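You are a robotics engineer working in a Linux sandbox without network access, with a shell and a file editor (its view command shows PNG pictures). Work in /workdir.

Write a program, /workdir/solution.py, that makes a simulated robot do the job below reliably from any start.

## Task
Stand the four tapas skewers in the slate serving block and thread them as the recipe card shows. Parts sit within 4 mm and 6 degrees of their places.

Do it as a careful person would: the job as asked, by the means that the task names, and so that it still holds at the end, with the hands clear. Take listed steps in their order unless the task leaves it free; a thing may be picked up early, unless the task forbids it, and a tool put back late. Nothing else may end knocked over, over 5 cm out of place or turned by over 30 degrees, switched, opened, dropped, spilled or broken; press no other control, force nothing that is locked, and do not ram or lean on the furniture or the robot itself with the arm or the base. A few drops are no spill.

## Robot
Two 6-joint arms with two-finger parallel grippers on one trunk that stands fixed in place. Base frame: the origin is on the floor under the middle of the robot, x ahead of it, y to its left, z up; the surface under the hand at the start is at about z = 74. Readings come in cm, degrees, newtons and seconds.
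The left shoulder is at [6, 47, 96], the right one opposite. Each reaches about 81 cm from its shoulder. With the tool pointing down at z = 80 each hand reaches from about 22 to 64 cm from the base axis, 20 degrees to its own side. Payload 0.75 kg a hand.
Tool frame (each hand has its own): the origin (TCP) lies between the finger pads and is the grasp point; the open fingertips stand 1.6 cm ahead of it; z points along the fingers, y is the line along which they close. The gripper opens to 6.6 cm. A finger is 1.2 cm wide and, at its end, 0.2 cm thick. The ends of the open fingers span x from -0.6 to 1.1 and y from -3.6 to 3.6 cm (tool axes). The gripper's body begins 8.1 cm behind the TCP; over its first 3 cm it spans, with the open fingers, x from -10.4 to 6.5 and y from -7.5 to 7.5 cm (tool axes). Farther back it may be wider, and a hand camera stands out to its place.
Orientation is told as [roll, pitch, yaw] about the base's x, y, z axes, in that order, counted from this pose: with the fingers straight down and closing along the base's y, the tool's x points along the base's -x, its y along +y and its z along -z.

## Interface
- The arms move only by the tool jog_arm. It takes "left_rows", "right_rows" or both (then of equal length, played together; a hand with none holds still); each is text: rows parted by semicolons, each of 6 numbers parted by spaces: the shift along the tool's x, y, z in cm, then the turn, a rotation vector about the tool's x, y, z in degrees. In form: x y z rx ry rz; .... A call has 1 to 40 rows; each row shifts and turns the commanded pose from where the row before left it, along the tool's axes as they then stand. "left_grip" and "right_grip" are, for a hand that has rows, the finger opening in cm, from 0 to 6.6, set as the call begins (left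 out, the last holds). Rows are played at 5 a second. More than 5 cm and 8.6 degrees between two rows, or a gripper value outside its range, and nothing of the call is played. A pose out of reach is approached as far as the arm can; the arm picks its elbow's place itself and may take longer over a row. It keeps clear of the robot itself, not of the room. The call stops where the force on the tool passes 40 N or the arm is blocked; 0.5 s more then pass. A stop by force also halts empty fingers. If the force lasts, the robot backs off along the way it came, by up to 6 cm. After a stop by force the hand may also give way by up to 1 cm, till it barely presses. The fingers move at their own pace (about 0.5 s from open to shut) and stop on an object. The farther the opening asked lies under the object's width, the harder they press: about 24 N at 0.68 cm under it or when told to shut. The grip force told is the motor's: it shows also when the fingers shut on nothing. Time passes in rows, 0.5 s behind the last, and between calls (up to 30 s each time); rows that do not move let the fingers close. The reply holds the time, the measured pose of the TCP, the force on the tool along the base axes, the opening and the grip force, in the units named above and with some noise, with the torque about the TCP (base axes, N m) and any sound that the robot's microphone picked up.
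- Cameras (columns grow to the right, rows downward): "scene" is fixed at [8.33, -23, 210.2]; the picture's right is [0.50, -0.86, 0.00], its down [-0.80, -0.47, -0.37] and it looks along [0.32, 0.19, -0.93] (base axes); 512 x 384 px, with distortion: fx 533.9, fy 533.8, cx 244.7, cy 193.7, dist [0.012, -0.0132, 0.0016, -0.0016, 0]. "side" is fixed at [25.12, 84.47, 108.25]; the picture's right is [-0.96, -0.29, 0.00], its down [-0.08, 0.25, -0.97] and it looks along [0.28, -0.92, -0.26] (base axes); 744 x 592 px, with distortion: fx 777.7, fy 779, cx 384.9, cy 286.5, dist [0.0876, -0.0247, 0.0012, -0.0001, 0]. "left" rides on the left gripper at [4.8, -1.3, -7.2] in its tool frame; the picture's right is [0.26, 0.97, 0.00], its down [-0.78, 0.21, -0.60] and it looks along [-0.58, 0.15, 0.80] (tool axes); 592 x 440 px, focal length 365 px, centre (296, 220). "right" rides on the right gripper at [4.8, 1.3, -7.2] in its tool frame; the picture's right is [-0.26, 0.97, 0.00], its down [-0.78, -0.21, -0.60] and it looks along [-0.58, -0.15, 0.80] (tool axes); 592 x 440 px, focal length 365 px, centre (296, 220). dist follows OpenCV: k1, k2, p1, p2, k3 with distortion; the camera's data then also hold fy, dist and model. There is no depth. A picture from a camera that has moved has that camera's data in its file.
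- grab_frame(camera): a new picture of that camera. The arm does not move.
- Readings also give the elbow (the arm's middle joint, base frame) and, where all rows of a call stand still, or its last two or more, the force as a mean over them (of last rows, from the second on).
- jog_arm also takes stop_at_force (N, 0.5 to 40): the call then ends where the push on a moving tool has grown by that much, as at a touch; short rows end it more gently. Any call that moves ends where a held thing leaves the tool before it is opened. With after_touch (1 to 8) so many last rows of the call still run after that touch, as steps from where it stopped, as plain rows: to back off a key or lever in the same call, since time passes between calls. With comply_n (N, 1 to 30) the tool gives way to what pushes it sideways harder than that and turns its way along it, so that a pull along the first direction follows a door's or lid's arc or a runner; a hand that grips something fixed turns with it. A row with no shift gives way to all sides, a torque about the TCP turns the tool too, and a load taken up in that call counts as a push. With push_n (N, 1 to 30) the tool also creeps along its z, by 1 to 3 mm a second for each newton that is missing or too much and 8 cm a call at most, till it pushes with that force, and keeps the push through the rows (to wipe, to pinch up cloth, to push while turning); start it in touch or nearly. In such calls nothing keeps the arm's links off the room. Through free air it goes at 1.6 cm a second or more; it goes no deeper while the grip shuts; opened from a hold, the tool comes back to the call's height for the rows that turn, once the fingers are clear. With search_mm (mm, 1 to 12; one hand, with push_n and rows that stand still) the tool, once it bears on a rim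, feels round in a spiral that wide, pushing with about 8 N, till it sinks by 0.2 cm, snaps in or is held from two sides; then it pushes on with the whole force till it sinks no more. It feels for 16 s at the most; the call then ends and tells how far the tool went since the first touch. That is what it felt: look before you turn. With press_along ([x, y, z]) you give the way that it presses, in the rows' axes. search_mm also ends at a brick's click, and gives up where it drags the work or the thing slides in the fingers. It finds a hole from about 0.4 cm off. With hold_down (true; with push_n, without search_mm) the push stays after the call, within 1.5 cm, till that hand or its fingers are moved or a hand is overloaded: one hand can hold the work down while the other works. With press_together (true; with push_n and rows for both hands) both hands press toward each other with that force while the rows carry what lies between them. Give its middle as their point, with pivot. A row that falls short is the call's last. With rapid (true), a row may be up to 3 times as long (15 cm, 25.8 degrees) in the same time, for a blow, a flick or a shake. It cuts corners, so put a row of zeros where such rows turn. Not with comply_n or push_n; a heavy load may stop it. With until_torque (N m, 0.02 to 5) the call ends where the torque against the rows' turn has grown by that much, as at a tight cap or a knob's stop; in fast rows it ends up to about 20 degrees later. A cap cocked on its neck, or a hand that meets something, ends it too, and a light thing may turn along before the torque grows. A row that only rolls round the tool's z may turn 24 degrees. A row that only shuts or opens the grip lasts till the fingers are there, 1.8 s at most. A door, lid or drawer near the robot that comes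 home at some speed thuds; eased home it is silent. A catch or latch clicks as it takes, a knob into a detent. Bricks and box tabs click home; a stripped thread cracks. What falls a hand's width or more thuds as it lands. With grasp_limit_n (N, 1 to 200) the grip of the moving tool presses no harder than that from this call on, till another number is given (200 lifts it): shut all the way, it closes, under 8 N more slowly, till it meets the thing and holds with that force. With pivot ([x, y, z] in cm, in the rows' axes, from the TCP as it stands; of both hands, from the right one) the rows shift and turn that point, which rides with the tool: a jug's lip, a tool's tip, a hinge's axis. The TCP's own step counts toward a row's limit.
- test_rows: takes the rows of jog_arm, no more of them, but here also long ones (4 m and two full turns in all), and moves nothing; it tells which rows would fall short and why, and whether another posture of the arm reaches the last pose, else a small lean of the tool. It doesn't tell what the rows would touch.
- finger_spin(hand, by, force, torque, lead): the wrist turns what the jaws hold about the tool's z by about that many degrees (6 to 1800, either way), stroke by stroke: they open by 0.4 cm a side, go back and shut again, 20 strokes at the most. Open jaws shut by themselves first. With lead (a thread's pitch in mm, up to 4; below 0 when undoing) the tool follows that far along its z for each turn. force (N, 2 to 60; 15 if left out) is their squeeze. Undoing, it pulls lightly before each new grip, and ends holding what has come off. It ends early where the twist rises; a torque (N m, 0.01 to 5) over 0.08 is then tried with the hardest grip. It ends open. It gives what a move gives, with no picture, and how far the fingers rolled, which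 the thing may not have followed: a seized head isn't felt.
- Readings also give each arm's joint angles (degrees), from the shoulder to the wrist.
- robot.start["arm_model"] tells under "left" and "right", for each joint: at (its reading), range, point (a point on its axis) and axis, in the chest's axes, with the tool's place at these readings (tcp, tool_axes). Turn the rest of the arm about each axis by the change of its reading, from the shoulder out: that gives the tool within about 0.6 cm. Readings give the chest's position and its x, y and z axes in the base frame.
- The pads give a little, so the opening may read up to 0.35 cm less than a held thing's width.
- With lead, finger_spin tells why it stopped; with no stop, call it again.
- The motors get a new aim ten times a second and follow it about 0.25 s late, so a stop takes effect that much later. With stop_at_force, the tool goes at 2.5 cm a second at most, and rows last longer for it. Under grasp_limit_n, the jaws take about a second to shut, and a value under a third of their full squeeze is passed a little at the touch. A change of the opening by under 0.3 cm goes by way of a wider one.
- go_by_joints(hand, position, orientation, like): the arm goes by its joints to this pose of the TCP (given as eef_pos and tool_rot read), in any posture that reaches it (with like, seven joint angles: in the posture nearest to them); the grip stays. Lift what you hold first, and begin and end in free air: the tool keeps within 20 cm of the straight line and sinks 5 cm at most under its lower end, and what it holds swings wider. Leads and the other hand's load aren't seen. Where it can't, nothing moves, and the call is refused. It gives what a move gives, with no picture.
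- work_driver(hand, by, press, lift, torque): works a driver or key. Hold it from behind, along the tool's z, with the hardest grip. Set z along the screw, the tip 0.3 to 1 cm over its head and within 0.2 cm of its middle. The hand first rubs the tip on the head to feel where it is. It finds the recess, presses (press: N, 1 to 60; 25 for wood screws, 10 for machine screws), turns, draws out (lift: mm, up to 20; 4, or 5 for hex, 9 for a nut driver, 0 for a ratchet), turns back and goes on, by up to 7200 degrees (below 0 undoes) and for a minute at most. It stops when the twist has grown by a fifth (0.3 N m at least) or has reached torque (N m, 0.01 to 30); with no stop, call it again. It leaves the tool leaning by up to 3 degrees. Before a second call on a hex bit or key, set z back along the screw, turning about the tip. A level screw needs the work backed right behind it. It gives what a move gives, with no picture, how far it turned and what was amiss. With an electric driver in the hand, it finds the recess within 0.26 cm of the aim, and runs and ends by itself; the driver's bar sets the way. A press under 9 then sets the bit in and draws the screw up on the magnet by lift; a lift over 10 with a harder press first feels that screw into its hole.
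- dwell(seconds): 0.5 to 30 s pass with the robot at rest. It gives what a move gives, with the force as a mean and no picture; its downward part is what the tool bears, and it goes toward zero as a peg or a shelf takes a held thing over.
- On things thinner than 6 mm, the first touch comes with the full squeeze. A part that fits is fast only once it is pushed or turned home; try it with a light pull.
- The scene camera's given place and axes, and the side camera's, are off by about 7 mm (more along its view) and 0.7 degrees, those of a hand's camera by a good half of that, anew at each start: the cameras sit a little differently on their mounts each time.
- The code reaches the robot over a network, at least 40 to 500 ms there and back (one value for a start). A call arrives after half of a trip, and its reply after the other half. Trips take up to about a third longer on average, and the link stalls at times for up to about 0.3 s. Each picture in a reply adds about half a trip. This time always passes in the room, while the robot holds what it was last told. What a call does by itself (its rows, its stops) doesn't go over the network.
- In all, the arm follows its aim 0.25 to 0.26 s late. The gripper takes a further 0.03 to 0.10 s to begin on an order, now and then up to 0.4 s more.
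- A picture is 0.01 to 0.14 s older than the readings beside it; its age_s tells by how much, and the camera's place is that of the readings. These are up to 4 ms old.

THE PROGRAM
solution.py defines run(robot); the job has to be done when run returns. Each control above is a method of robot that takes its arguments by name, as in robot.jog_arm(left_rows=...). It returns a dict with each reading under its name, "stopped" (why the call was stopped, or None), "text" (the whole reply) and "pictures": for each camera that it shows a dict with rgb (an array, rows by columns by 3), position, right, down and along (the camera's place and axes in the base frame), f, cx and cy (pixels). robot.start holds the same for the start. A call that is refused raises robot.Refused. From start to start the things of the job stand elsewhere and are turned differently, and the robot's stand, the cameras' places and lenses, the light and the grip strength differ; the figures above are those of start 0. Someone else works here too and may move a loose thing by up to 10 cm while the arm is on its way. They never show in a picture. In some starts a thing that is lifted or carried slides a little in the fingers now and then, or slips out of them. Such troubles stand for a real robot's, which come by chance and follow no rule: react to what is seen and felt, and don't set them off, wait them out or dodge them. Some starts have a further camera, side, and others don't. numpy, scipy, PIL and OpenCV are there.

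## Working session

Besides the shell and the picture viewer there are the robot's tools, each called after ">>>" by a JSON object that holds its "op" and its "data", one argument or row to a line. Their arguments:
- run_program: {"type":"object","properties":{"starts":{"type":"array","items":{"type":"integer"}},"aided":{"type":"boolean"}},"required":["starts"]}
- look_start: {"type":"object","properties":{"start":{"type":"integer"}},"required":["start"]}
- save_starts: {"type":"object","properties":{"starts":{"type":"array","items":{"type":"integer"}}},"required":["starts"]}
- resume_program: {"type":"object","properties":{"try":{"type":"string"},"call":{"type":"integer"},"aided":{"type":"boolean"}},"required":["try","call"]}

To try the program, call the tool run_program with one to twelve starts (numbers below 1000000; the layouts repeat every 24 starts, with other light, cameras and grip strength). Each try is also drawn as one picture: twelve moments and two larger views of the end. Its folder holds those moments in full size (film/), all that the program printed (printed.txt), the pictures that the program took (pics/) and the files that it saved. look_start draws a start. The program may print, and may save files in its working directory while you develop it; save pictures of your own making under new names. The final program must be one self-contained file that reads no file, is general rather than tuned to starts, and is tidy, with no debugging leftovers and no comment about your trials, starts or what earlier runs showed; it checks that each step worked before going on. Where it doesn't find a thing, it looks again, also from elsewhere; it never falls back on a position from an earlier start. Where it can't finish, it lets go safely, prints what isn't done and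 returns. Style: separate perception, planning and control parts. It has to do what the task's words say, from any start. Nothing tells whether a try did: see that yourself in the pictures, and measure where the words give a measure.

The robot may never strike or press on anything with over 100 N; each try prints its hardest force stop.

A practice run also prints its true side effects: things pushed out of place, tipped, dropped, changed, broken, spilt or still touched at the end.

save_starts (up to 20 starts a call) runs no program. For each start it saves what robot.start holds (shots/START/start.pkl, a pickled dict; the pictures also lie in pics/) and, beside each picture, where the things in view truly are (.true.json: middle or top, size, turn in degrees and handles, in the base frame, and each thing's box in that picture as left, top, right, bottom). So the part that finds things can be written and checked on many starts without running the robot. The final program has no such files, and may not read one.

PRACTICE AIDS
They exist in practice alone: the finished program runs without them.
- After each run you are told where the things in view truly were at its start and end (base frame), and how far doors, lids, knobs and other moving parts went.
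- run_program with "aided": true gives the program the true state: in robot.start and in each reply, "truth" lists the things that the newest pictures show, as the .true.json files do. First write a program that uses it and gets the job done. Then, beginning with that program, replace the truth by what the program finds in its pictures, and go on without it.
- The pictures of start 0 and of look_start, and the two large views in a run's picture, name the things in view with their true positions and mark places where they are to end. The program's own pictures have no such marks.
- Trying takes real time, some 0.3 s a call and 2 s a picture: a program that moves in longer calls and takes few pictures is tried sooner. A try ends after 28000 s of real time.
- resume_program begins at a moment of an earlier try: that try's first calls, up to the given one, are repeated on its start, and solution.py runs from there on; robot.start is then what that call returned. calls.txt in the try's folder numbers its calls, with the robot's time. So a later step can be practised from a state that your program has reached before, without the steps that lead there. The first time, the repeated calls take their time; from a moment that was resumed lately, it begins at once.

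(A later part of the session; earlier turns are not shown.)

View /workdir/runs/009_start20/film.png

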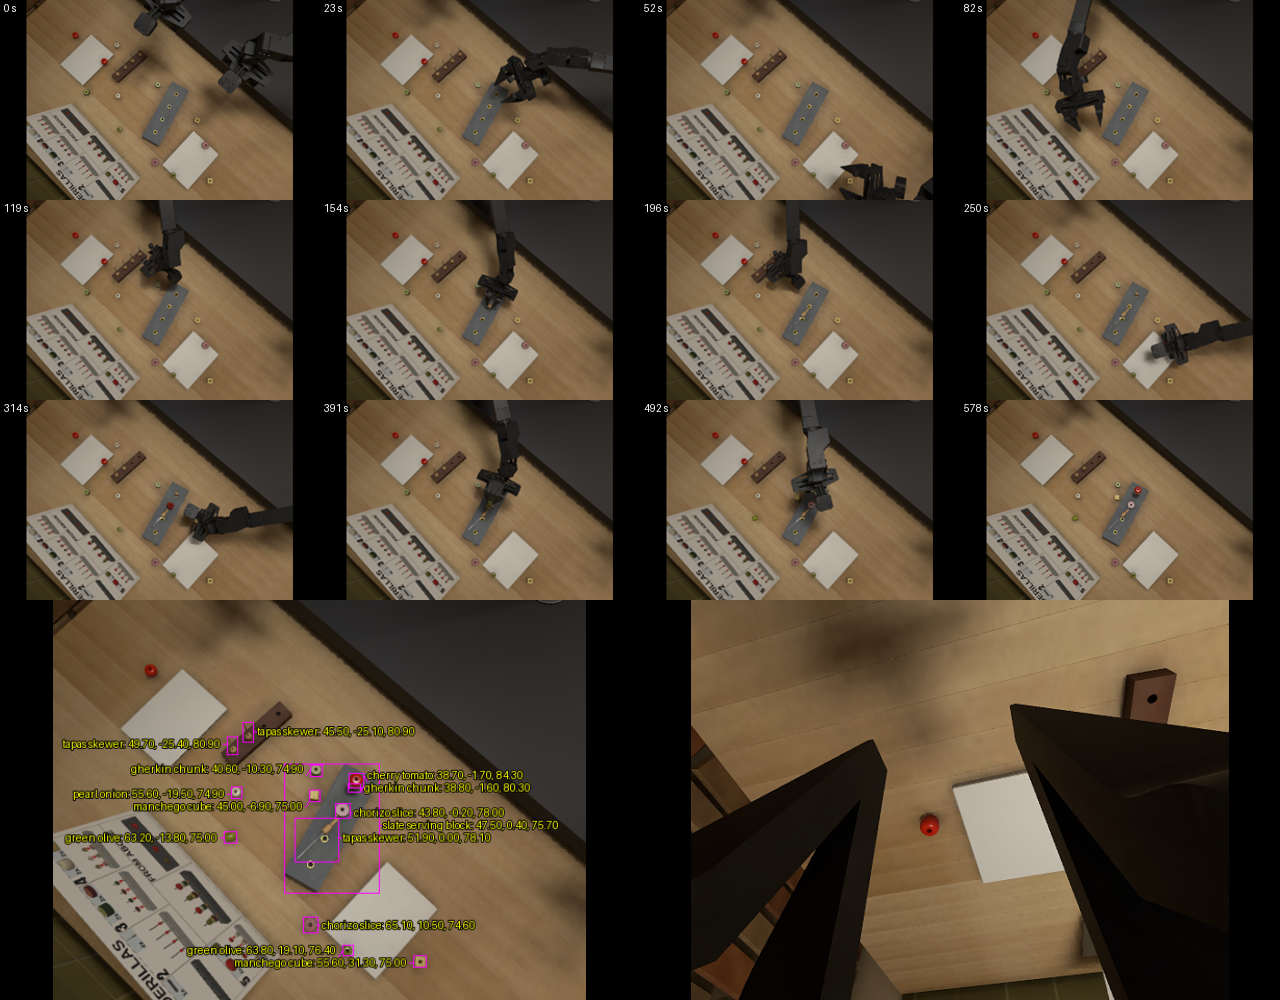

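```bash
cd /workdir; ls; wc -l src/*.py tools/*.py dev/*.py; cat src/10_geometry.py src/20_models.py
```

```text
dev
pics
runs
shots
solution.py
src
start0
tools
view
   207 src/10_geometry.py
   155 src/20_models.py
   185 src/30_views.py
    95 src/32_fitting.py
   140 src/35_calibration.py
    47 src/38_finding.py
   118 src/40_room.py
    67 src/42_looks.py
   109 src/45_grasps.py
   110 src/50_arm.py
    66 tools/blockfit.py
     6 tools/build.py
     6 tools/bulge.py
    21 tools/calrun.py
    24 tools/carve.py
    27 tools/colors.py
    39 tools/errmodel.py
    71 tools/fingerfit.py
    38 tools/lib.py
    14 tools/mont.py
    11 tools/rectify.py
    13 tools/sysid.py
    12 tools/t_cal.py
    13 tools/t_fit.py
    22 tools/t_lag.py
    26 tools/t_plan.py
     6 tools/t_scene.py
    16 tools/truth.py
    29 dev/base0.py
    41 dev/base1.py
    92 dev/exp1.py
    28 dev/kin.py
    36 dev/record.py
  1890 total
import itertools
from collections import namedtuple

import cv2
import numpy as np
from scipy.spatial import ConvexHull, KDTree
from scipy.spatial.transform import Rotation

# =============================================================================
# Geometry: rigid frames (4 x 4 matrices; cm and radians) and the arm's linkage
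# =============================================================================

UP = np.array([0.0, 0.0, 1.0])
HANDS = ("left", "right")
TOOL_DOWN = np.diag([-1.0, 1.0, -1.0])
SHOULDER = {"left": np.array([6.0, 47.0, 96.0]), "right": np.array([6.0, -47.0, 96.0])}
UPPER_ARM = np.array([5.955, 0.0, 30.0])
FOREARM = 30.0
HAND_LENGTH = 19.974
LINK_TO_TOOL = np.array([[0.0, 0.0, 1.0], [0.0, 1.0, 0.0], [-1.0, 0.0, 0.0]])


def unit(v):
    v = np.asarray(v, float)
    return v / np.maximum(np.linalg.norm(v, axis=-1, keepdims=True), 1e-12)


def about(axis, angle):
    """Rotation matrices about coordinate axis 0, 1 or 2."""
    angle = np.asarray(angle, float)
    i, j = (axis + 1) % 3, (axis + 2) % 3
    matrix = np.zeros(angle.shape + (3, 3))
    matrix[..., axis, axis] = 1.0
    matrix[..., i, i] = matrix[..., j, j] = np.cos(angle)
    matrix[..., j, i] = np.sin(angle)
    matrix[..., i, j] = -np.sin(angle)
    return matrix


def turn(vector):
    return Rotation.from_rotvec(vector).as_matrix()


def turn_vector(matrix):
    return Rotation.from_matrix(matrix).as_rotvec()


def turn_between(a, b):
    """The smallest rotation that takes direction a to direction b."""
    axis = np.cross(a, b)
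    return turn(unit(axis) * np.arctan2(np.linalg.norm(axis), np.dot(a, b)))


def frame(position=(0.0, 0.0, 0.0), rotation=np.eye(3)):
    position, rotation = np.asarray(position, float), np.asarray(rotation, float)
    pose = np.zeros(np.broadcast_shapes(position.shape[:-1], rotation.shape[:-2]) + (4, 4))
    pose[..., :3, :3], pose[..., :3, 3], pose[..., 3, 3] = rotation, position, 1.0
    return pose


def place(pose):
    return pose[..., :3, 3]


def axes(pose):
    return pose[..., :3, :3]


def inverse(pose):
    back = np.swapaxes(axes(pose), -1, -2)
    return frame(-(back @ place(pose)[..., None])[..., 0], back)


def carry(pose, points):
    """Points given in a frame (or in each of several), expressed outside it."""
    return points @ np.swapaxes(axes(pose), -1, -2) + place(pose)[..., None, :]


def shifted(pose, offset):
    return frame(place(pose) + offset, axes(pose))


def nudge(twist):
    """The frame for a small turn (first three numbers) and shift (last three)."""
    return frame(twist[..., 3:], turn(twist[..., :3]))


def twist_of(pose):
    return np.concatenate([turn_vector(axes(pose)), place(pose)], axis=-1)


def between(start, end, fractions):
    """Poses on the straight way from start to end."""
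    fractions = np.asarray(fractions, float)[:, None]
    swing = turn_vector(axes(end) @ axes(start).T)
    return frame(place(start) + fractions * (place(end) - place(start)), turn(fractions * swing) @ axes(start))


def gap(a, b):
    """Distance and angle between two poses."""
    return np.linalg.norm(place(a) - place(b)), np.linalg.norm(turn_vector(axes(a).T @ axes(b)))


def heading_of(vector):
    return np.arctan2(vector[..., 1], vector[..., 0])


def tilt_of(pose):
    """Angle between a frame's z axis and the vertical, whichever end is up."""
    return np.arccos(np.clip(np.abs(pose[..., 2, 2]), 0.0, 1.0))


def leaning(heading, lean, roll=0.0):
    """Tool axes with the fingers leaning from straight down toward a heading."""
    return about(2, heading) @ about(1, -np.asarray(lean, float)) @ TOOL_DOWN @ about(2, roll)


def pose_from_reading(position, angles):
    return frame(position, Rotation.from_euler("xyz", angles, degrees=True).as_matrix() @ TOOL_DOWN)


def reading_angles(pose):
    return Rotation.from_matrix(axes(pose) @ TOOL_DOWN).as_euler("xyz", degrees=True)


def linkage(hand, joints):
    """Elbow, wrist, the forearm's axes and the tool's pose for given joint angles."""
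    upper = about(2, joints[..., 0]) @ about(1, joints[..., 1])
    elbow = SHOULDER[hand] + upper @ UPPER_ARM
    fore = upper @ about(1, joints[..., 2])
    wrist = elbow + FOREARM * fore[..., 0]
    last = fore @ about(0, joints[..., 3]) @ about(1, joints[..., 4]) @ about(0, joints[..., 5])
    return elbow, wrist, fore, frame(wrist + HAND_LENGTH * last[..., 0], last @ LINK_TO_TOOL)


def forward(hand, joints):
    return linkage(hand, joints)[3]


def wrist_offset(hand, pose):
    return place(pose) - HAND_LENGTH * pose[..., :3, 2] - SHOULDER[hand]


def backward(hand, pose):
    """Joint angles (elbow up) for a tool pose; the arm is stretched where it is out of reach."""
    wrist = wrist_offset(hand, pose)
    span, upper = np.linalg.norm(wrist, axis=-1), np.linalg.norm(UPPER_ARM)
    waist = heading_of(wrist)
    rise = np.arcsin(wrist[..., 2] / span)
    at_shoulder = np.arccos(np.clip((upper**2 + span**2 - FOREARM**2) / (2 * upper * span), -1, 1))
    at_wrist = np.arccos(np.clip((FOREARM**2 + span**2 - upper**2) / (2 * FOREARM * span), -1, 1))
    shoulder = np.arctan2(UPPER_ARM[2], UPPER_ARM[0]) - rise - at_shoulder
    droop = at_wrist - rise
    rest = np.swapaxes(about(2, waist) @ about(1, droop), -1, -2) @ axes(pose) @ LINK_TO_TOOL.T
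    return np.stack([waist, shoulder, droop - shoulder, np.arctan2(rest[..., 1, 0], -rest[..., 2, 0]),
                     np.arccos(np.clip(rest[..., 0, 0], -1, 1)), np.arctan2(rest[..., 0, 1], rest[..., 0, 2])], -1)


def gravity_load(hand, joints):
    """The weight's torque on each joint, as a share of what it is with the arm stretched."""
    elbow, wrist, fore, tool = linkage(hand, joints)
    across = fore[..., 1]
    wrist_across = (fore @ about(0, joints[..., 3]))[..., 1]
    hand_mass = wrist + 0.45 * (place(tool) - wrist)
    fore_mass = 0.5 * (elbow + wrist)

    def torque(axis, pivot, mass_place):
        return np.sum(np.cross(mass_place - pivot, -UP) * axis, -1)

    base = SHOULDER[hand]
    load = np.zeros(joints.shape)
    load[..., 1] = (0.4 * torque(across, base, elbow) + 0.75 * torque(across, base, fore_mass)
                    + torque(across, base, hand_mass)) / 115.0
    load[..., 2] = (0.75 * torque(across, elbow, fore_mass) + torque(across, elbow, hand_mass)) / 50.0
    load[..., 3] = torque(fore[..., 0], wrist, hand_mass) / 9.0
    load[..., 4] = torque(wrist_across, wrist, hand_mass) / 9.0
    return load


class Convex:
    """A convex body given by its corners."""

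    def __init__(self, corners):
        self.corners = np.asarray(corners, float)
        planes = np.unique(ConvexHull(self.corners).equations.round(5), axis=0)
        self.normals, self.offsets = planes[:, :3], planes[:, 3]

    def distance(self, points):
        """A lower bound on the distance from the body; negative inside."""
        heights = self.normals @ points.reshape(-1, 3).T + self.offsets[:, None]
        return heights.max(0).reshape(points.shape[:-1])

    def cuts(self, eye, points, margin=0.0):
        """Whether the sight lines from an eye to points pass through the body."""
        start = eye @ self.normals.T + self.offsets - margin
        slope = (points - eye) @ self.normals.T
        slope = np.where(np.abs(slope) < 1e-9, 1e-9, slope)
        crossing = -start / slope
        enters = np.where(slope < 0, crossing, 0.0).max(-1)
        leaves = np.where(slope > 0, crossing, 1.0).min(-1)
        return enters < leaves


def box_corners(x, y, z):
    return np.array(list(itertools.product(x, y, z)), float)




# =============================================================================
# Models: the recipe, the things on the table and the gripper
# =============================================================================

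TABLE = 74.0
# The card's steps 3 to 5: one layer after another, each from the leftmost skewer to the rightmost.
RECIPE = (("chorizo", "gherkin", "chorizo", "gherkin"),
          ("manchego", "onion", "manchego", "onion"),
          ("olive", "tomato", "olive", "tomato"))
PIECES = ("chorizo", "gherkin", "manchego", "onion", "olive", "tomato")
BLOCK_HOLES = (-9.0, -3.0, 3.0, 9.0)
RACK_HOLES = (-6.3, -2.1, 2.1, 6.3)
# Heights on a skewer count from the middle of its collar.
PEG_END, COLLAR_TOP, SKEWER_TIP = -3.1, 1.0, 9.1
COLLAR_IN_BLOCK, COLLAR_IN_RACK = 4.5, 3.9
BORE = 0.4


def ring(radius, height=0.0, count=32):
    angles = np.arange(count) * 2 * np.pi / count
    return np.stack([radius * np.cos(angles), radius * np.sin(angles), np.full(count, height)], -1)


def square(half, height, rounding=0.0):
    """Corners of a square with rounded corners."""
    quarter = ring(rounding, height, 16)[:5 if rounding else 1] + [half - rounding, half - rounding, 0.0]
    return np.concatenate([quarter @ about(2, k * np.pi / 2).T for k in range(4)])


def turned(profile, count=32):
    return np.concatenate([ring(radius, height, count) for radius, height in profile])


def spread(starts, ends, spacing):
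    """Evenly spaced points on line segments, and the segment that each lies on."""
    counts = np.maximum(1, np.round(np.linalg.norm(ends - starts, axis=1) / spacing)).astype(int)
    owner = np.repeat(np.arange(len(starts)), counts)
    fraction = (np.arange(len(owner)) - np.repeat(np.cumsum(counts) - counts, counts) + 0.5) / counts[owner]
    return starts[owner] + fraction[:, None] * (ends - starts)[owner], owner


def mesh_edges(corners):
    """The edges of a convex body: their two ends and the normals of the faces on either side."""
    hull = ConvexHull(corners)
    face, slot = np.nonzero(hull.neighbors > np.arange(len(hull.simplices))[:, None])
    first, second = hull.equations[face, :3], hull.equations[hull.neighbors[face, slot], :3]
    bent = np.sum(first * second, 1) < 0.9999
    starts, ends = corners[hull.simplices[face, (slot + 1) % 3]], corners[hull.simplices[face, (slot + 2) % 3]]
    return starts[bent], ends[bent], first[bent], second[bent]


class Shape:
    """A kind of thing: its convex parts, and points on the edges that can show in a picture.

    Marks are closed lines on a face (a bore's rim, a brass ring), each with that face's normal.
    """

    def __init__(self, name, parts, marks=(), spacing=0.12, creased=False):
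        self.name = name
        self.parts = [Convex(corners) for corners in parts]
        self.corners = np.concatenate(parts)
        self.half = np.abs(self.corners).max(0)
        self.extent = np.linalg.norm(self.corners, axis=1).max()
        lines = [mesh_edges(corners) for corners in parts]
        lines += [(loop, np.roll(loop, -1, 0)) + (np.tile(normal, (len(loop), 1)),) * 2 for loop, normal in marks]
        starts, ends, first, second = (np.concatenate(column) for column in zip(*lines))
        source = np.repeat(np.arange(len(lines)), [len(line[0]) for line in lines])
        self.points, owner = spread(starts, ends, spacing)
        self.tangents, self.first, self.second = unit(ends - starts)[owner], first[owner], second[owner]
        self.part = source[owner]
        self.marked = self.part >= len(parts)
        self.sharp = self.marked | (creased & (np.sum(self.first * self.second, 1) < 0.7))
        self.skin = self.points[np.unique(np.round(self.points / 0.7), axis=0, return_index=True)[1]]
        self.beads = np.array([[0.0, 0.0, 0.0, self.extent]] if len(parts) == 1 else
                              [[0.0, 0.0, height, 0.7] for height in np.arange(PEG_END + 0.5, SKEWER_TIP)])


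def bored(name, corners, rim):
    """A piece of food with a bore along its z axis."""
    top = corners[:, 2].max()
    return Shape(name, [corners], [(rim + top * UP, UP), (rim[::-1] - top * UP, -UP)])


def barrel(name, half_profile):
    profile = [(radius, side * height) for radius, height in half_profile for side in ((1, -1) if height else (1,))]
    return bored(name, turned(profile), ring(BORE))


def slab(name, length, width, height, marks=()):
    corners = box_corners((-length / 2, length / 2), (-width / 2, width / 2), (0.0, height))
    return Shape(name, [corners], marks, spacing=0.25, creased=True)


SHAPES = {shape.name: shape for shape in (
    barrel("chorizo", [(1.5, 0.0), (1.48, 0.4), (1.4, 0.65)]),
    barrel("gherkin", [(1.2, 0.0), (1.18, 0.6), (1.1, 0.9)]),
    barrel("onion", [(1.1, 0.0), (1.06, 0.4), (0.95, 0.75), (0.8, 0.95)]),
    barrel("tomato", [(1.4, 0.0), (1.35, 0.5), (1.2, 0.95), (1.0, 1.2)]),
    barrel("olive", [(1.0, 0.0), (0.97, 0.5), (0.87, 0.95), (0.72, 1.2)]),
    bored("manchego", np.concatenate([square(1.0, height, 0.15) for height in (-1.0, 1.0)]), square(BORE, 0.0)),
    Shape("skewer", [turned([(0.7, -COLLAR_TOP), (0.7, COLLAR_TOP)]),
                     turned([(0.15, COLLAR_TOP), (0.15, SKEWER_TIP - 0.7), (0.02, SKEWER_TIP)], 16),
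                     turned([(0.33, PEG_END), (0.33, -COLLAR_TOP)], 16)]),
    slab("block", 26.0, 8.0, 3.4, [(ring(0.77, 3.4) + [along, 0.0, 0.0], UP) for along in BLOCK_HOLES]),
    slab("rack", 16.8, 4.0, 2.3),
    slab("board", 19.0, 14.0, 1.2),
    Shape("card", [box_corners((0.0, 0.3), (-21.0, 21.0), (0.0, 29.7)) @ about(1, np.radians(30)).T],
          spacing=0.5, creased=True))}


class Thing:
    """Something on the table or in a hand, where it is believed to be."""

    def __init__(self, name, pose):
        self.name, self.shape, self.pose = name, SHAPES[name], pose

    def bodies(self):
        return [(part, self.pose) for part in self.shape.parts]


# The finger on the tool's +y side, with y counted from its pad at the tip.
FINGER = np.array([[0.8, 0.0, 1.66], [-0.17, 0.0, 1.66], [0.8, 0.22, 1.66], [-0.17, 0.22, 1.66],
                   [1.9, 0.55, -4.0], [-2.2, 0.55, -4.0], [1.9, 2.62, -4.0], [-2.2, 2.62, -4.0]])
FINGER_ROOT = box_corners((-2.7, 2.7), (0.5, 3.0), (-8.1, -4.0))
# Stretches of the finger's outline as its hand's camera sees it, and the way that is outward there.
FINGER_OUTLINE = (((0.603, -0.002, 1.658), (0.023, -0.006, 1.652), (0.0, -1.0, 1.0), 8),
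                  ((-0.252, 0.014, 1.424), (-1.992, 0.495, -3.435), (0.0, -1.0, 0.0), 30),
                  ((0.845, 0.315, 1.427), (1.371, 1.407, -1.136), (1.0, 0.0, 0.3), 24))
FINGER_BODIES = (Convex(FINGER), Convex(FINGER_ROOT))
# The fingers' rail, the hand camera, the bracket opposite it and the wrist.
PALM = (Convex(box_corners((-3.7, 3.7), (-7.7, 7.7), (-10.7, -7.5))),
        Convex(box_corners((3.0, 6.7), (-3.0, 3.0), (-10.7, -7.2))),
        Convex(np.concatenate([box_corners((-10.5, -3.0), (-2.8, 2.8), (-13.5, -9.3)),
                               box_corners((-12.2,), (-2.8, 2.8), (-13.5, -11.0))])),
        Convex(box_corners((-4.5, 4.5), (-5.0, 5.0), (-23.0, -10.0))))
LIMB = Convex(box_corners((-4.0, 34.0), (-5.0, 5.0), (-5.0, 5.0)))
PEDESTAL = Convex(box_corners((-30.0, 18.5), (-80.0, 80.0), (0.0, 84.0)))
WIDEST = 6.6


def finger_frames(opening):
    """Where each finger is in the tool's frame; the second is the first one's mirror image."""
    return [frame((0.0, side * opening / 2, 0.0), np.diag([1.0, side, 1.0])) for side in (1.0, -1.0)]


def finger_bodies(tool, opening):
    return [(body, tool @ finger) for finger in finger_frames(opening) for body in FINGER_BODIES]


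def arm_bodies(hand, joints, opening):
    elbow, _, fore, tool = linkage(hand, joints)
    upper = frame(SHOULDER[hand], turn_between(fore[:, 0], unit(elbow - SHOULDER[hand])) @ fore)
    return [(LIMB, upper), (LIMB, frame(elbow, fore))] + [(body, tool) for body in PALM] + finger_bodies(tool, opening)
```

```bash
cd /workdir; cat src/30_views.py src/32_fitting.py
```

```text
# =============================================================================
# Perception: pictures, colours and edges
# =============================================================================

# Each colour is a stroke in the plane of log(red / green) and log(green / blue), counted from the
# table's wood: its two ends, its width, and the range of log brightness.
COLOURS = {"wood": ((-0.04, -0.05), (0.05, 0.1), 0.04, (-1.4, 0.5)),
           "block": ((-0.22, -0.37), (-0.04, -0.14), 0.06, (-1.8, 0.05)),
           "rack": ((0.15, -0.2), (0.35, 0.0), 0.08, (-2.0, -0.45)),
           "board": ((-0.2, -0.3), (-0.1, -0.15), 0.06, (-0.3, 0.9)),
           "card": ((-0.2, -0.3), (-0.08, -0.15), 0.06, (-0.2, 0.9)),
           "skewer": ((0.0, 0.0), (0.12, 0.2), 0.08, (-1.4, 0.6)),
           "onion": ((-0.2, -0.3), (-0.06, -0.06), 0.05, (-1.0, 0.9)),
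           "manchego": ((-0.11, 0.05), (0.04, 0.45), 0.05, (-1.2, 0.8)),
           "olive": ((-0.2, 0.25), (-0.13, 0.8), 0.06, (-1.7, 0.5)),
           "gherkin": ((-0.22, 0.05), (-0.36, 0.45), 0.07, (-2.2, 0.6)),
           "chorizo": ((0.4, -0.22), (0.9, 0.05), 0.12, (-2.6, -0.1)),
           "tomato": ((0.95, -0.05), (1.35, 0.5), 0.14, (-2.6, -0.1))}
TONES = np.array([[0.0, 1.0, 0.0], [1.0, -1.0, 1.0], [0.0, 0.0, -1.0]], np.float32)
OPPONENTS = np.array([[0.35, 1.0, 0.7], [0.5, -1.0, 0.7], [0.15, 0.0, -1.4]], np.float32)


def tones(rgb):
    """Log brightness, log(red / green) and log(green / blue)."""
    return np.log(np.asarray(rgb, np.float32) + 6.0) @ TONES


def likeness(tone, name):
    """From 0 to 1: how well tones, counted from the wood's, fit a thing's colour."""
    start, end, width, (darkest, brightest) = COLOURS[name]
    stroke = np.subtract(end, start, dtype=np.float32)
    hue = tone[..., 1:] - np.float32(start)
    hue = hue - np.clip(hue @ stroke / (stroke @ stroke), 0.0, 1.0)[..., None] * stroke
    light = tone[..., 0] - np.clip(tone[..., 0], darkest, brightest)
    return np.exp(-0.5 * (np.sum(hue * hue, -1) / width**2 + (light / 0.15) ** 2))


def commonest(tone):
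    """The tone that most of the given ones gather round."""
    centre = np.median(tone, axis=0)
    for width in (0.15, 0.1, 0.07, 0.05):
        distance = np.linalg.norm(tone[:, 1:] - centre[1:], axis=1)
        centre = np.median(tone[distance <= max(width, np.percentile(distance, 10))], axis=0)
    return centre


def camera_pose(picture):
    left, _, right = np.linalg.svd(np.column_stack([picture["right"], picture["down"], picture["along"]]))
    return frame(picture["position"], left @ right)


class View:
    """One picture, with its lens, the camera's pose and the bodies of the robot that are in the way."""

    def __init__(self, picture):
        self.rgb = cv2.GaussianBlur(np.ascontiguousarray(picture["rgb"]), (0, 0), 0.6)
        self.size = np.array(self.rgb.shape[1::-1])
        self.focal = np.array([picture["f"], picture.get("fy", picture["f"])])
        self.centre = np.array([picture["cx"], picture["cy"]]) - 0.5
        self.radial = picture.get("dist", (0.0, 0.0))[:2]
        self.pose = camera_pose(picture)
        self.wood = np.zeros(3, np.float32)
        self.screens = []
        self.joints = self.tool = self.opening = None

    def pixels(self, local):
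        """Pixels of points in the camera's frame."""
        flat = np.clip(local[..., :2] / np.maximum(local[..., 2:], 1e-3), -3.0, 3.0)
        away = np.minimum(np.sum(flat * flat, -1, keepdims=True), 1.0)
        pixels = flat * (1.0 + self.radial[0] * away + self.radial[1] * away**2) * self.focal + self.centre
        return np.where(local[..., 2:] > 1.0, pixels, -1000.0)

    def project(self, points):
        return self.pixels((points - place(self.pose)) @ axes(self.pose))

    def scale(self, point):
        """Pixels to the centimetre at a point."""
        return self.focal[0] / max(2.0, (point - place(self.pose)) @ self.pose[:3, 2])

    def within(self, pixels, border=3.0):
        return np.all((pixels > border) & (pixels < self.size - 1 - border), -1)

    def shows(self, points, bodies=(), margin=0.15):
        """Whether points are in the picture, with neither the robot nor the given bodies before them."""
        seen = self.within(self.project(points))
        for body, pose in list(self.screens) + list(bodies):
            back = inverse(pose)
            seen[seen] = ~body.cuts(carry(back, place(self.pose)[None])[0], carry(back, points[seen]), margin)
        return seen

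    def sample(self, pixels, image=None):
        """The colours (or another image's values) at any array of pixels."""
        image = self.rgb if image is None else image
        count = pixels[..., 0].size
        grid = np.zeros((count // 1024 + 1, 1024, 2), np.float32)
        grid.reshape(-1, 2)[:count] = pixels.reshape(-1, 2)
        values = cv2.remap(image, grid, None, cv2.INTER_LINEAR, borderMode=cv2.BORDER_REPLICATE)
        values = values.reshape((-1,) + image.shape[2:])[:count]
        return values.reshape(pixels.shape[:-1] + image.shape[2:]).astype(np.float32)

    def tone(self, pixels):
        return tones(self.sample(pixels)) - self.wood

    def contrast(self, pixels, normals):
        """The strength of an edge at each pixel, across the given normals."""
        ahead, behind = self.sample(pixels + 1.2 * normals), self.sample(pixels - 1.2 * normals)
        return np.linalg.norm((ahead - behind) @ OPPONENTS, axis=-1) / (0.25 * (ahead + behind).max(-1) + 15.0)

    def find_edges(self, pixels, normals, reach):
        """The offset of the clearest edge near each pixel along its normal, and that edge's strength."""
        step = 0.5 if reach <= 6 else 1.0
        offsets = np.arange(-reach - 3 * step, reach + 3.1 * step, step)
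        across = pixels[:, None] + offsets[:, None] * normals[:, None]
        along = (normals[:, ::-1] * [1.0, -1.0])[:, None]
        profile = sum(self.sample(across + side * along) for side in (-1.5, 0.0, 1.5)) / 3.0
        change = (profile[:, 4:] + profile[:, 3:-1] - profile[:, 1:-3] - profile[:, :-4]) @ OPPONENTS
        slope = np.linalg.norm(change, axis=-1) * 0.4 / step
        strength = slope / (0.5 * profile[:, 2:-2].max(-1) + 15.0)
        offsets = offsets[3:-3]
        peaks = (slope[:, 1:-1] >= slope[:, :-2]) & (slope[:, 1:-1] > slope[:, 2:])
        merit = peaks * np.sqrt(strength[:, 1:-1]) * np.exp(-0.7 * (offsets / reach) ** 2)
        rows, best = np.arange(len(pixels)), merit.argmax(1)
        before, top, after = (slope[rows, best + k] for k in range(3))
        fraction = np.clip(0.5 * (before - after) / np.minimum(before - 2 * top + after, -1e-6), -0.5, 0.5)
        return offsets[best] + step * fraction, strength[rows, best + 1] * peaks[rows, best]


Outline = namedtuple("Outline", "points pixels normals outer marked")
Sighting = namedtuple("Sighting", "points pixels normals weights")
FAINTEST_EDGE = 0.06


def outline(shape, pose, view, bodies=(), count=90):
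    """Points of a thing (in its own frame) that should show as edges, with their pixels and normals."""
    seen_from = inverse(view.pose) @ pose
    eye = place(inverse(seen_from))
    sight = unit(eye - shape.points)
    first, second = np.sum(shape.first * sight, 1), np.sum(shape.second * sight, 1)
    outer = (first > 0) != (second > 0)
    index = np.flatnonzero(outer | (shape.sharp & (np.minimum(first, second) > 0.17)))
    pixels = view.pixels(carry(seen_from, shape.points[index]))
    inside = view.within(pixels)
    index, pixels = index[inside], pixels[inside]
    if len(index):
        cells = np.floor(pixels / max(2.0, 3.0 * np.ptp(pixels, axis=0).max() / count))
        index = index[np.unique(cells @ [1.0, 1000.0], return_index=True)[1]]
        index = index[view.shows(carry(pose, shape.points[index]), bodies)]
    for number, part in enumerate(shape.parts if len(shape.parts) > 1 else ()):
        index = index[(shape.part[index] == number) | ~part.cuts(eye, shape.points[index], 0.04)]
    across = np.cross(shape.tangents[index], sight[index])
    outward = shape.first[index] * np.abs(second[index, None]) + shape.second[index] * np.abs(first[index, None])
    across = np.where(outer[index, None], outward, across)
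    points = shape.points[index]
    return Outline(points, view.pixels(carry(seen_from, points)), unit(across @ axes(seen_from)[:2].T),
                   outer[index], shape.marked[index])


def sight_edges(view, lines, reach, shift=(0.0, 0.0)):
    """Where the edges of an outline are found in the picture."""
    pixels = lines.pixels + shift
    offsets, strength = view.find_edges(pixels, lines.normals, reach)
    weights = np.clip((strength - FAINTEST_EDGE) / (2 * FAINTEST_EDGE), 0.0, 1.0)
    return Sighting(lines.points, pixels + offsets[:, None] * lines.normals, lines.normals, weights)


def misses(view, seen_from, sighting):
    """Pixels by which a thing, posed so in the camera's frame, misses its sighted edges."""
    return np.sum((view.pixels(carry(seen_from, sighting.points)) - sighting.pixels) * sighting.normals, -1)


def settle(residuals, start, spread, weights, softness, rounds=3):
    """Robust least squares about a start that is known to within the given spreads.

    The function takes a stack of parameter vectors. Returns the parameters and their covariance.
    """
    values, steps = np.array(start, float), 1e-4 * np.eye(len(start))
    for _ in range(rounds):
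        probes = residuals(np.vstack([values, values + steps]))
        slopes = (probes[1:] - probes[0]) / 1e-4
        trust = weights / (1.0 + (probes[0] / softness) ** 2) / softness**2
        normal = (slopes * trust) @ slopes.T + np.diag(1.0 / spread**2)
        values -= np.linalg.solve(normal, slopes @ (trust * probes[0]) + values / spread**2)
    return values, np.linalg.inv(normal)


# =============================================================================
# Perception: fitting a thing's pose to pictures
# =============================================================================

Fit = namedtuple("Fit", "pose edges colour views doubt")


def leeway(tilt, yaw, sideways, height):
    """How far a pose may be off: turns in degrees and shifts in cm."""
    return np.array([*np.radians([tilt, tilt, yaw]), sideways, sideways, height]) + 1e-4


def best_shift(view, thing, lines, reach):
    """The shift in the picture, up to a reach in pixels, at which an outline fits best."""
    some = slice(None, None, max(1, len(lines.pixels) // 60))
    pixels, normals, outer = lines.pixels[some], lines.normals[some], lines.outer[some]
    depth = np.clip(0.25 * view.scale(place(thing.pose)), 2.0, 5.0) * normals[outer]
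    shift, step = np.zeros(2), max(1.0, reach / 10)
    while step >= 0.7:
        steps = np.arange(-(reach // step), reach // step + 1) * step
        shifts = shift + np.stack(np.meshgrid(steps, steps), -1).reshape(-1, 2)
        at = pixels + shifts[:, None]
        seen = view.within(at)
        contrast = view.contrast(at, normals * max(1.0, step / 2.5))
        merit = np.mean(contrast / (contrast + 2 * FAINTEST_EDGE) * seen, 1)
        if outer.any() and thing.name != "skewer":
            wide = depth * max(1.0, step / 3)
            inside, outside = (likeness(view.tone(at[:, outer] + side * wide), thing.name) for side in (-1, 1))
            merit += 0.6 * np.mean((inside - outside) * seen[:, outer], 1)
        shift, reach, step = shifts[merit.argmax()], step, step / 2
    return shift


def edges_shown(thing, view, lines, shift=(0.0, 0.0)):
    """From 0 to 1 for each point of an outline: whether the picture has an edge there."""
    offsets, strength = view.find_edges(lines.pixels + shift, lines.normals, 3)
    tolerance = max(1.0, 0.05 * view.scale(place(thing.pose)))
    return np.clip(strength / FAINTEST_EDGE - 1.0, 0.0, 1.0) * np.exp(-0.5 * (offsets / tolerance) ** 2)


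def colour_shown(thing, view, lines, shift):
    """From 0 to 1 for each point of an outline: whether the thing's colour lies inside it."""
    depth = np.clip(0.3 * view.scale(place(thing.pose)), 2.0, 8.0)
    return likeness(view.tone((lines.pixels + shift - depth * lines.normals)[lines.outer]), thing.name)


def agreement(thing, view, bodies=()):
    """The share of a thing's expected edges that a view shows; 0 if too few are in sight."""
    lines = outline(thing.shape, thing.pose, view, bodies)
    return np.mean(edges_shown(thing, view, lines)) if len(lines.points) >= 8 else 0.0


def fit(thing, views, spread, search=0.0, bodies=(), slack=0.03, basis=np.eye(3), reaches=(0.25, 0.14, 0.08)):
    """The pose near a thing's believed one that best fits the edges in some views.

    The spread tells how far the belief may be off along the basis' axes, the search how far to look
    for the thing in each picture and the slack how far each camera may be off, both in cm.
    """
    pivot = frame(place(thing.pose), basis)
    relative = inverse(pivot) @ thing.pose
    trial, shifts = Thing(thing.name, thing.pose), {}
    for view in views:
        lines = outline(thing.shape, thing.pose, view, bodies)
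        if len(lines.points) >= 10:
            reach = search * view.scale(place(thing.pose))
            shifts[view] = best_shift(view, thing, lines, reach) if search else np.zeros(2)
    views = list(shifts)
    if not views:
        return Fit(thing.pose, 0.0, 0.0, 0, spread)
    scales = np.array([view.scale(place(thing.pose)) for view in views])
    spread = np.concatenate([spread, np.repeat(0.4 + slack * scales, 2)])
    values = np.zeros(len(spread))
    for reach in reaches:
        sightings = [sight_edges(view, outline(thing.shape, trial.pose, view, bodies), max(2.0, reach * scale),
                                 shifts[view]) for view, scale in zip(views, scales)]
        if not values.any():
            values[6:] = np.concatenate(list(shifts.values()))

        def residuals(probe):
            pose = pivot @ nudge(probe[:, :6]) @ relative
            return np.concatenate([misses(view, inverse(view.pose) @ pose, sighting)
                                   + probe[:, 6 + 2 * k:8 + 2 * k] @ sighting.normals.T
                                   for k, (view, sighting) in enumerate(zip(views, sightings))], -1)

        weights = np.concatenate([0.3 * sighting.weights for sighting in sightings])
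        values, covariance = settle(residuals, values, spread, weights, max(0.6, 0.3 * reach * scales.mean()))
        trial.pose = pivot @ nudge(values[:6]) @ relative
        shifts = dict(zip(views, values[6:].reshape(-1, 2)))
    shown = [(view, outline(thing.shape, trial.pose, view, bodies)) for view in views]
    edges = np.concatenate([edges_shown(trial, view, lines, shifts[view]) for view, lines in shown])
    colour = np.concatenate([colour_shown(trial, view, lines, shifts[view]) for view, lines in shown])
    return Fit(trial.pose, edges.sum() / (len(edges) + 3), colour.sum() / (len(colour) + 1), len(views),
               np.sqrt(np.diag(covariance)[:6]))
```

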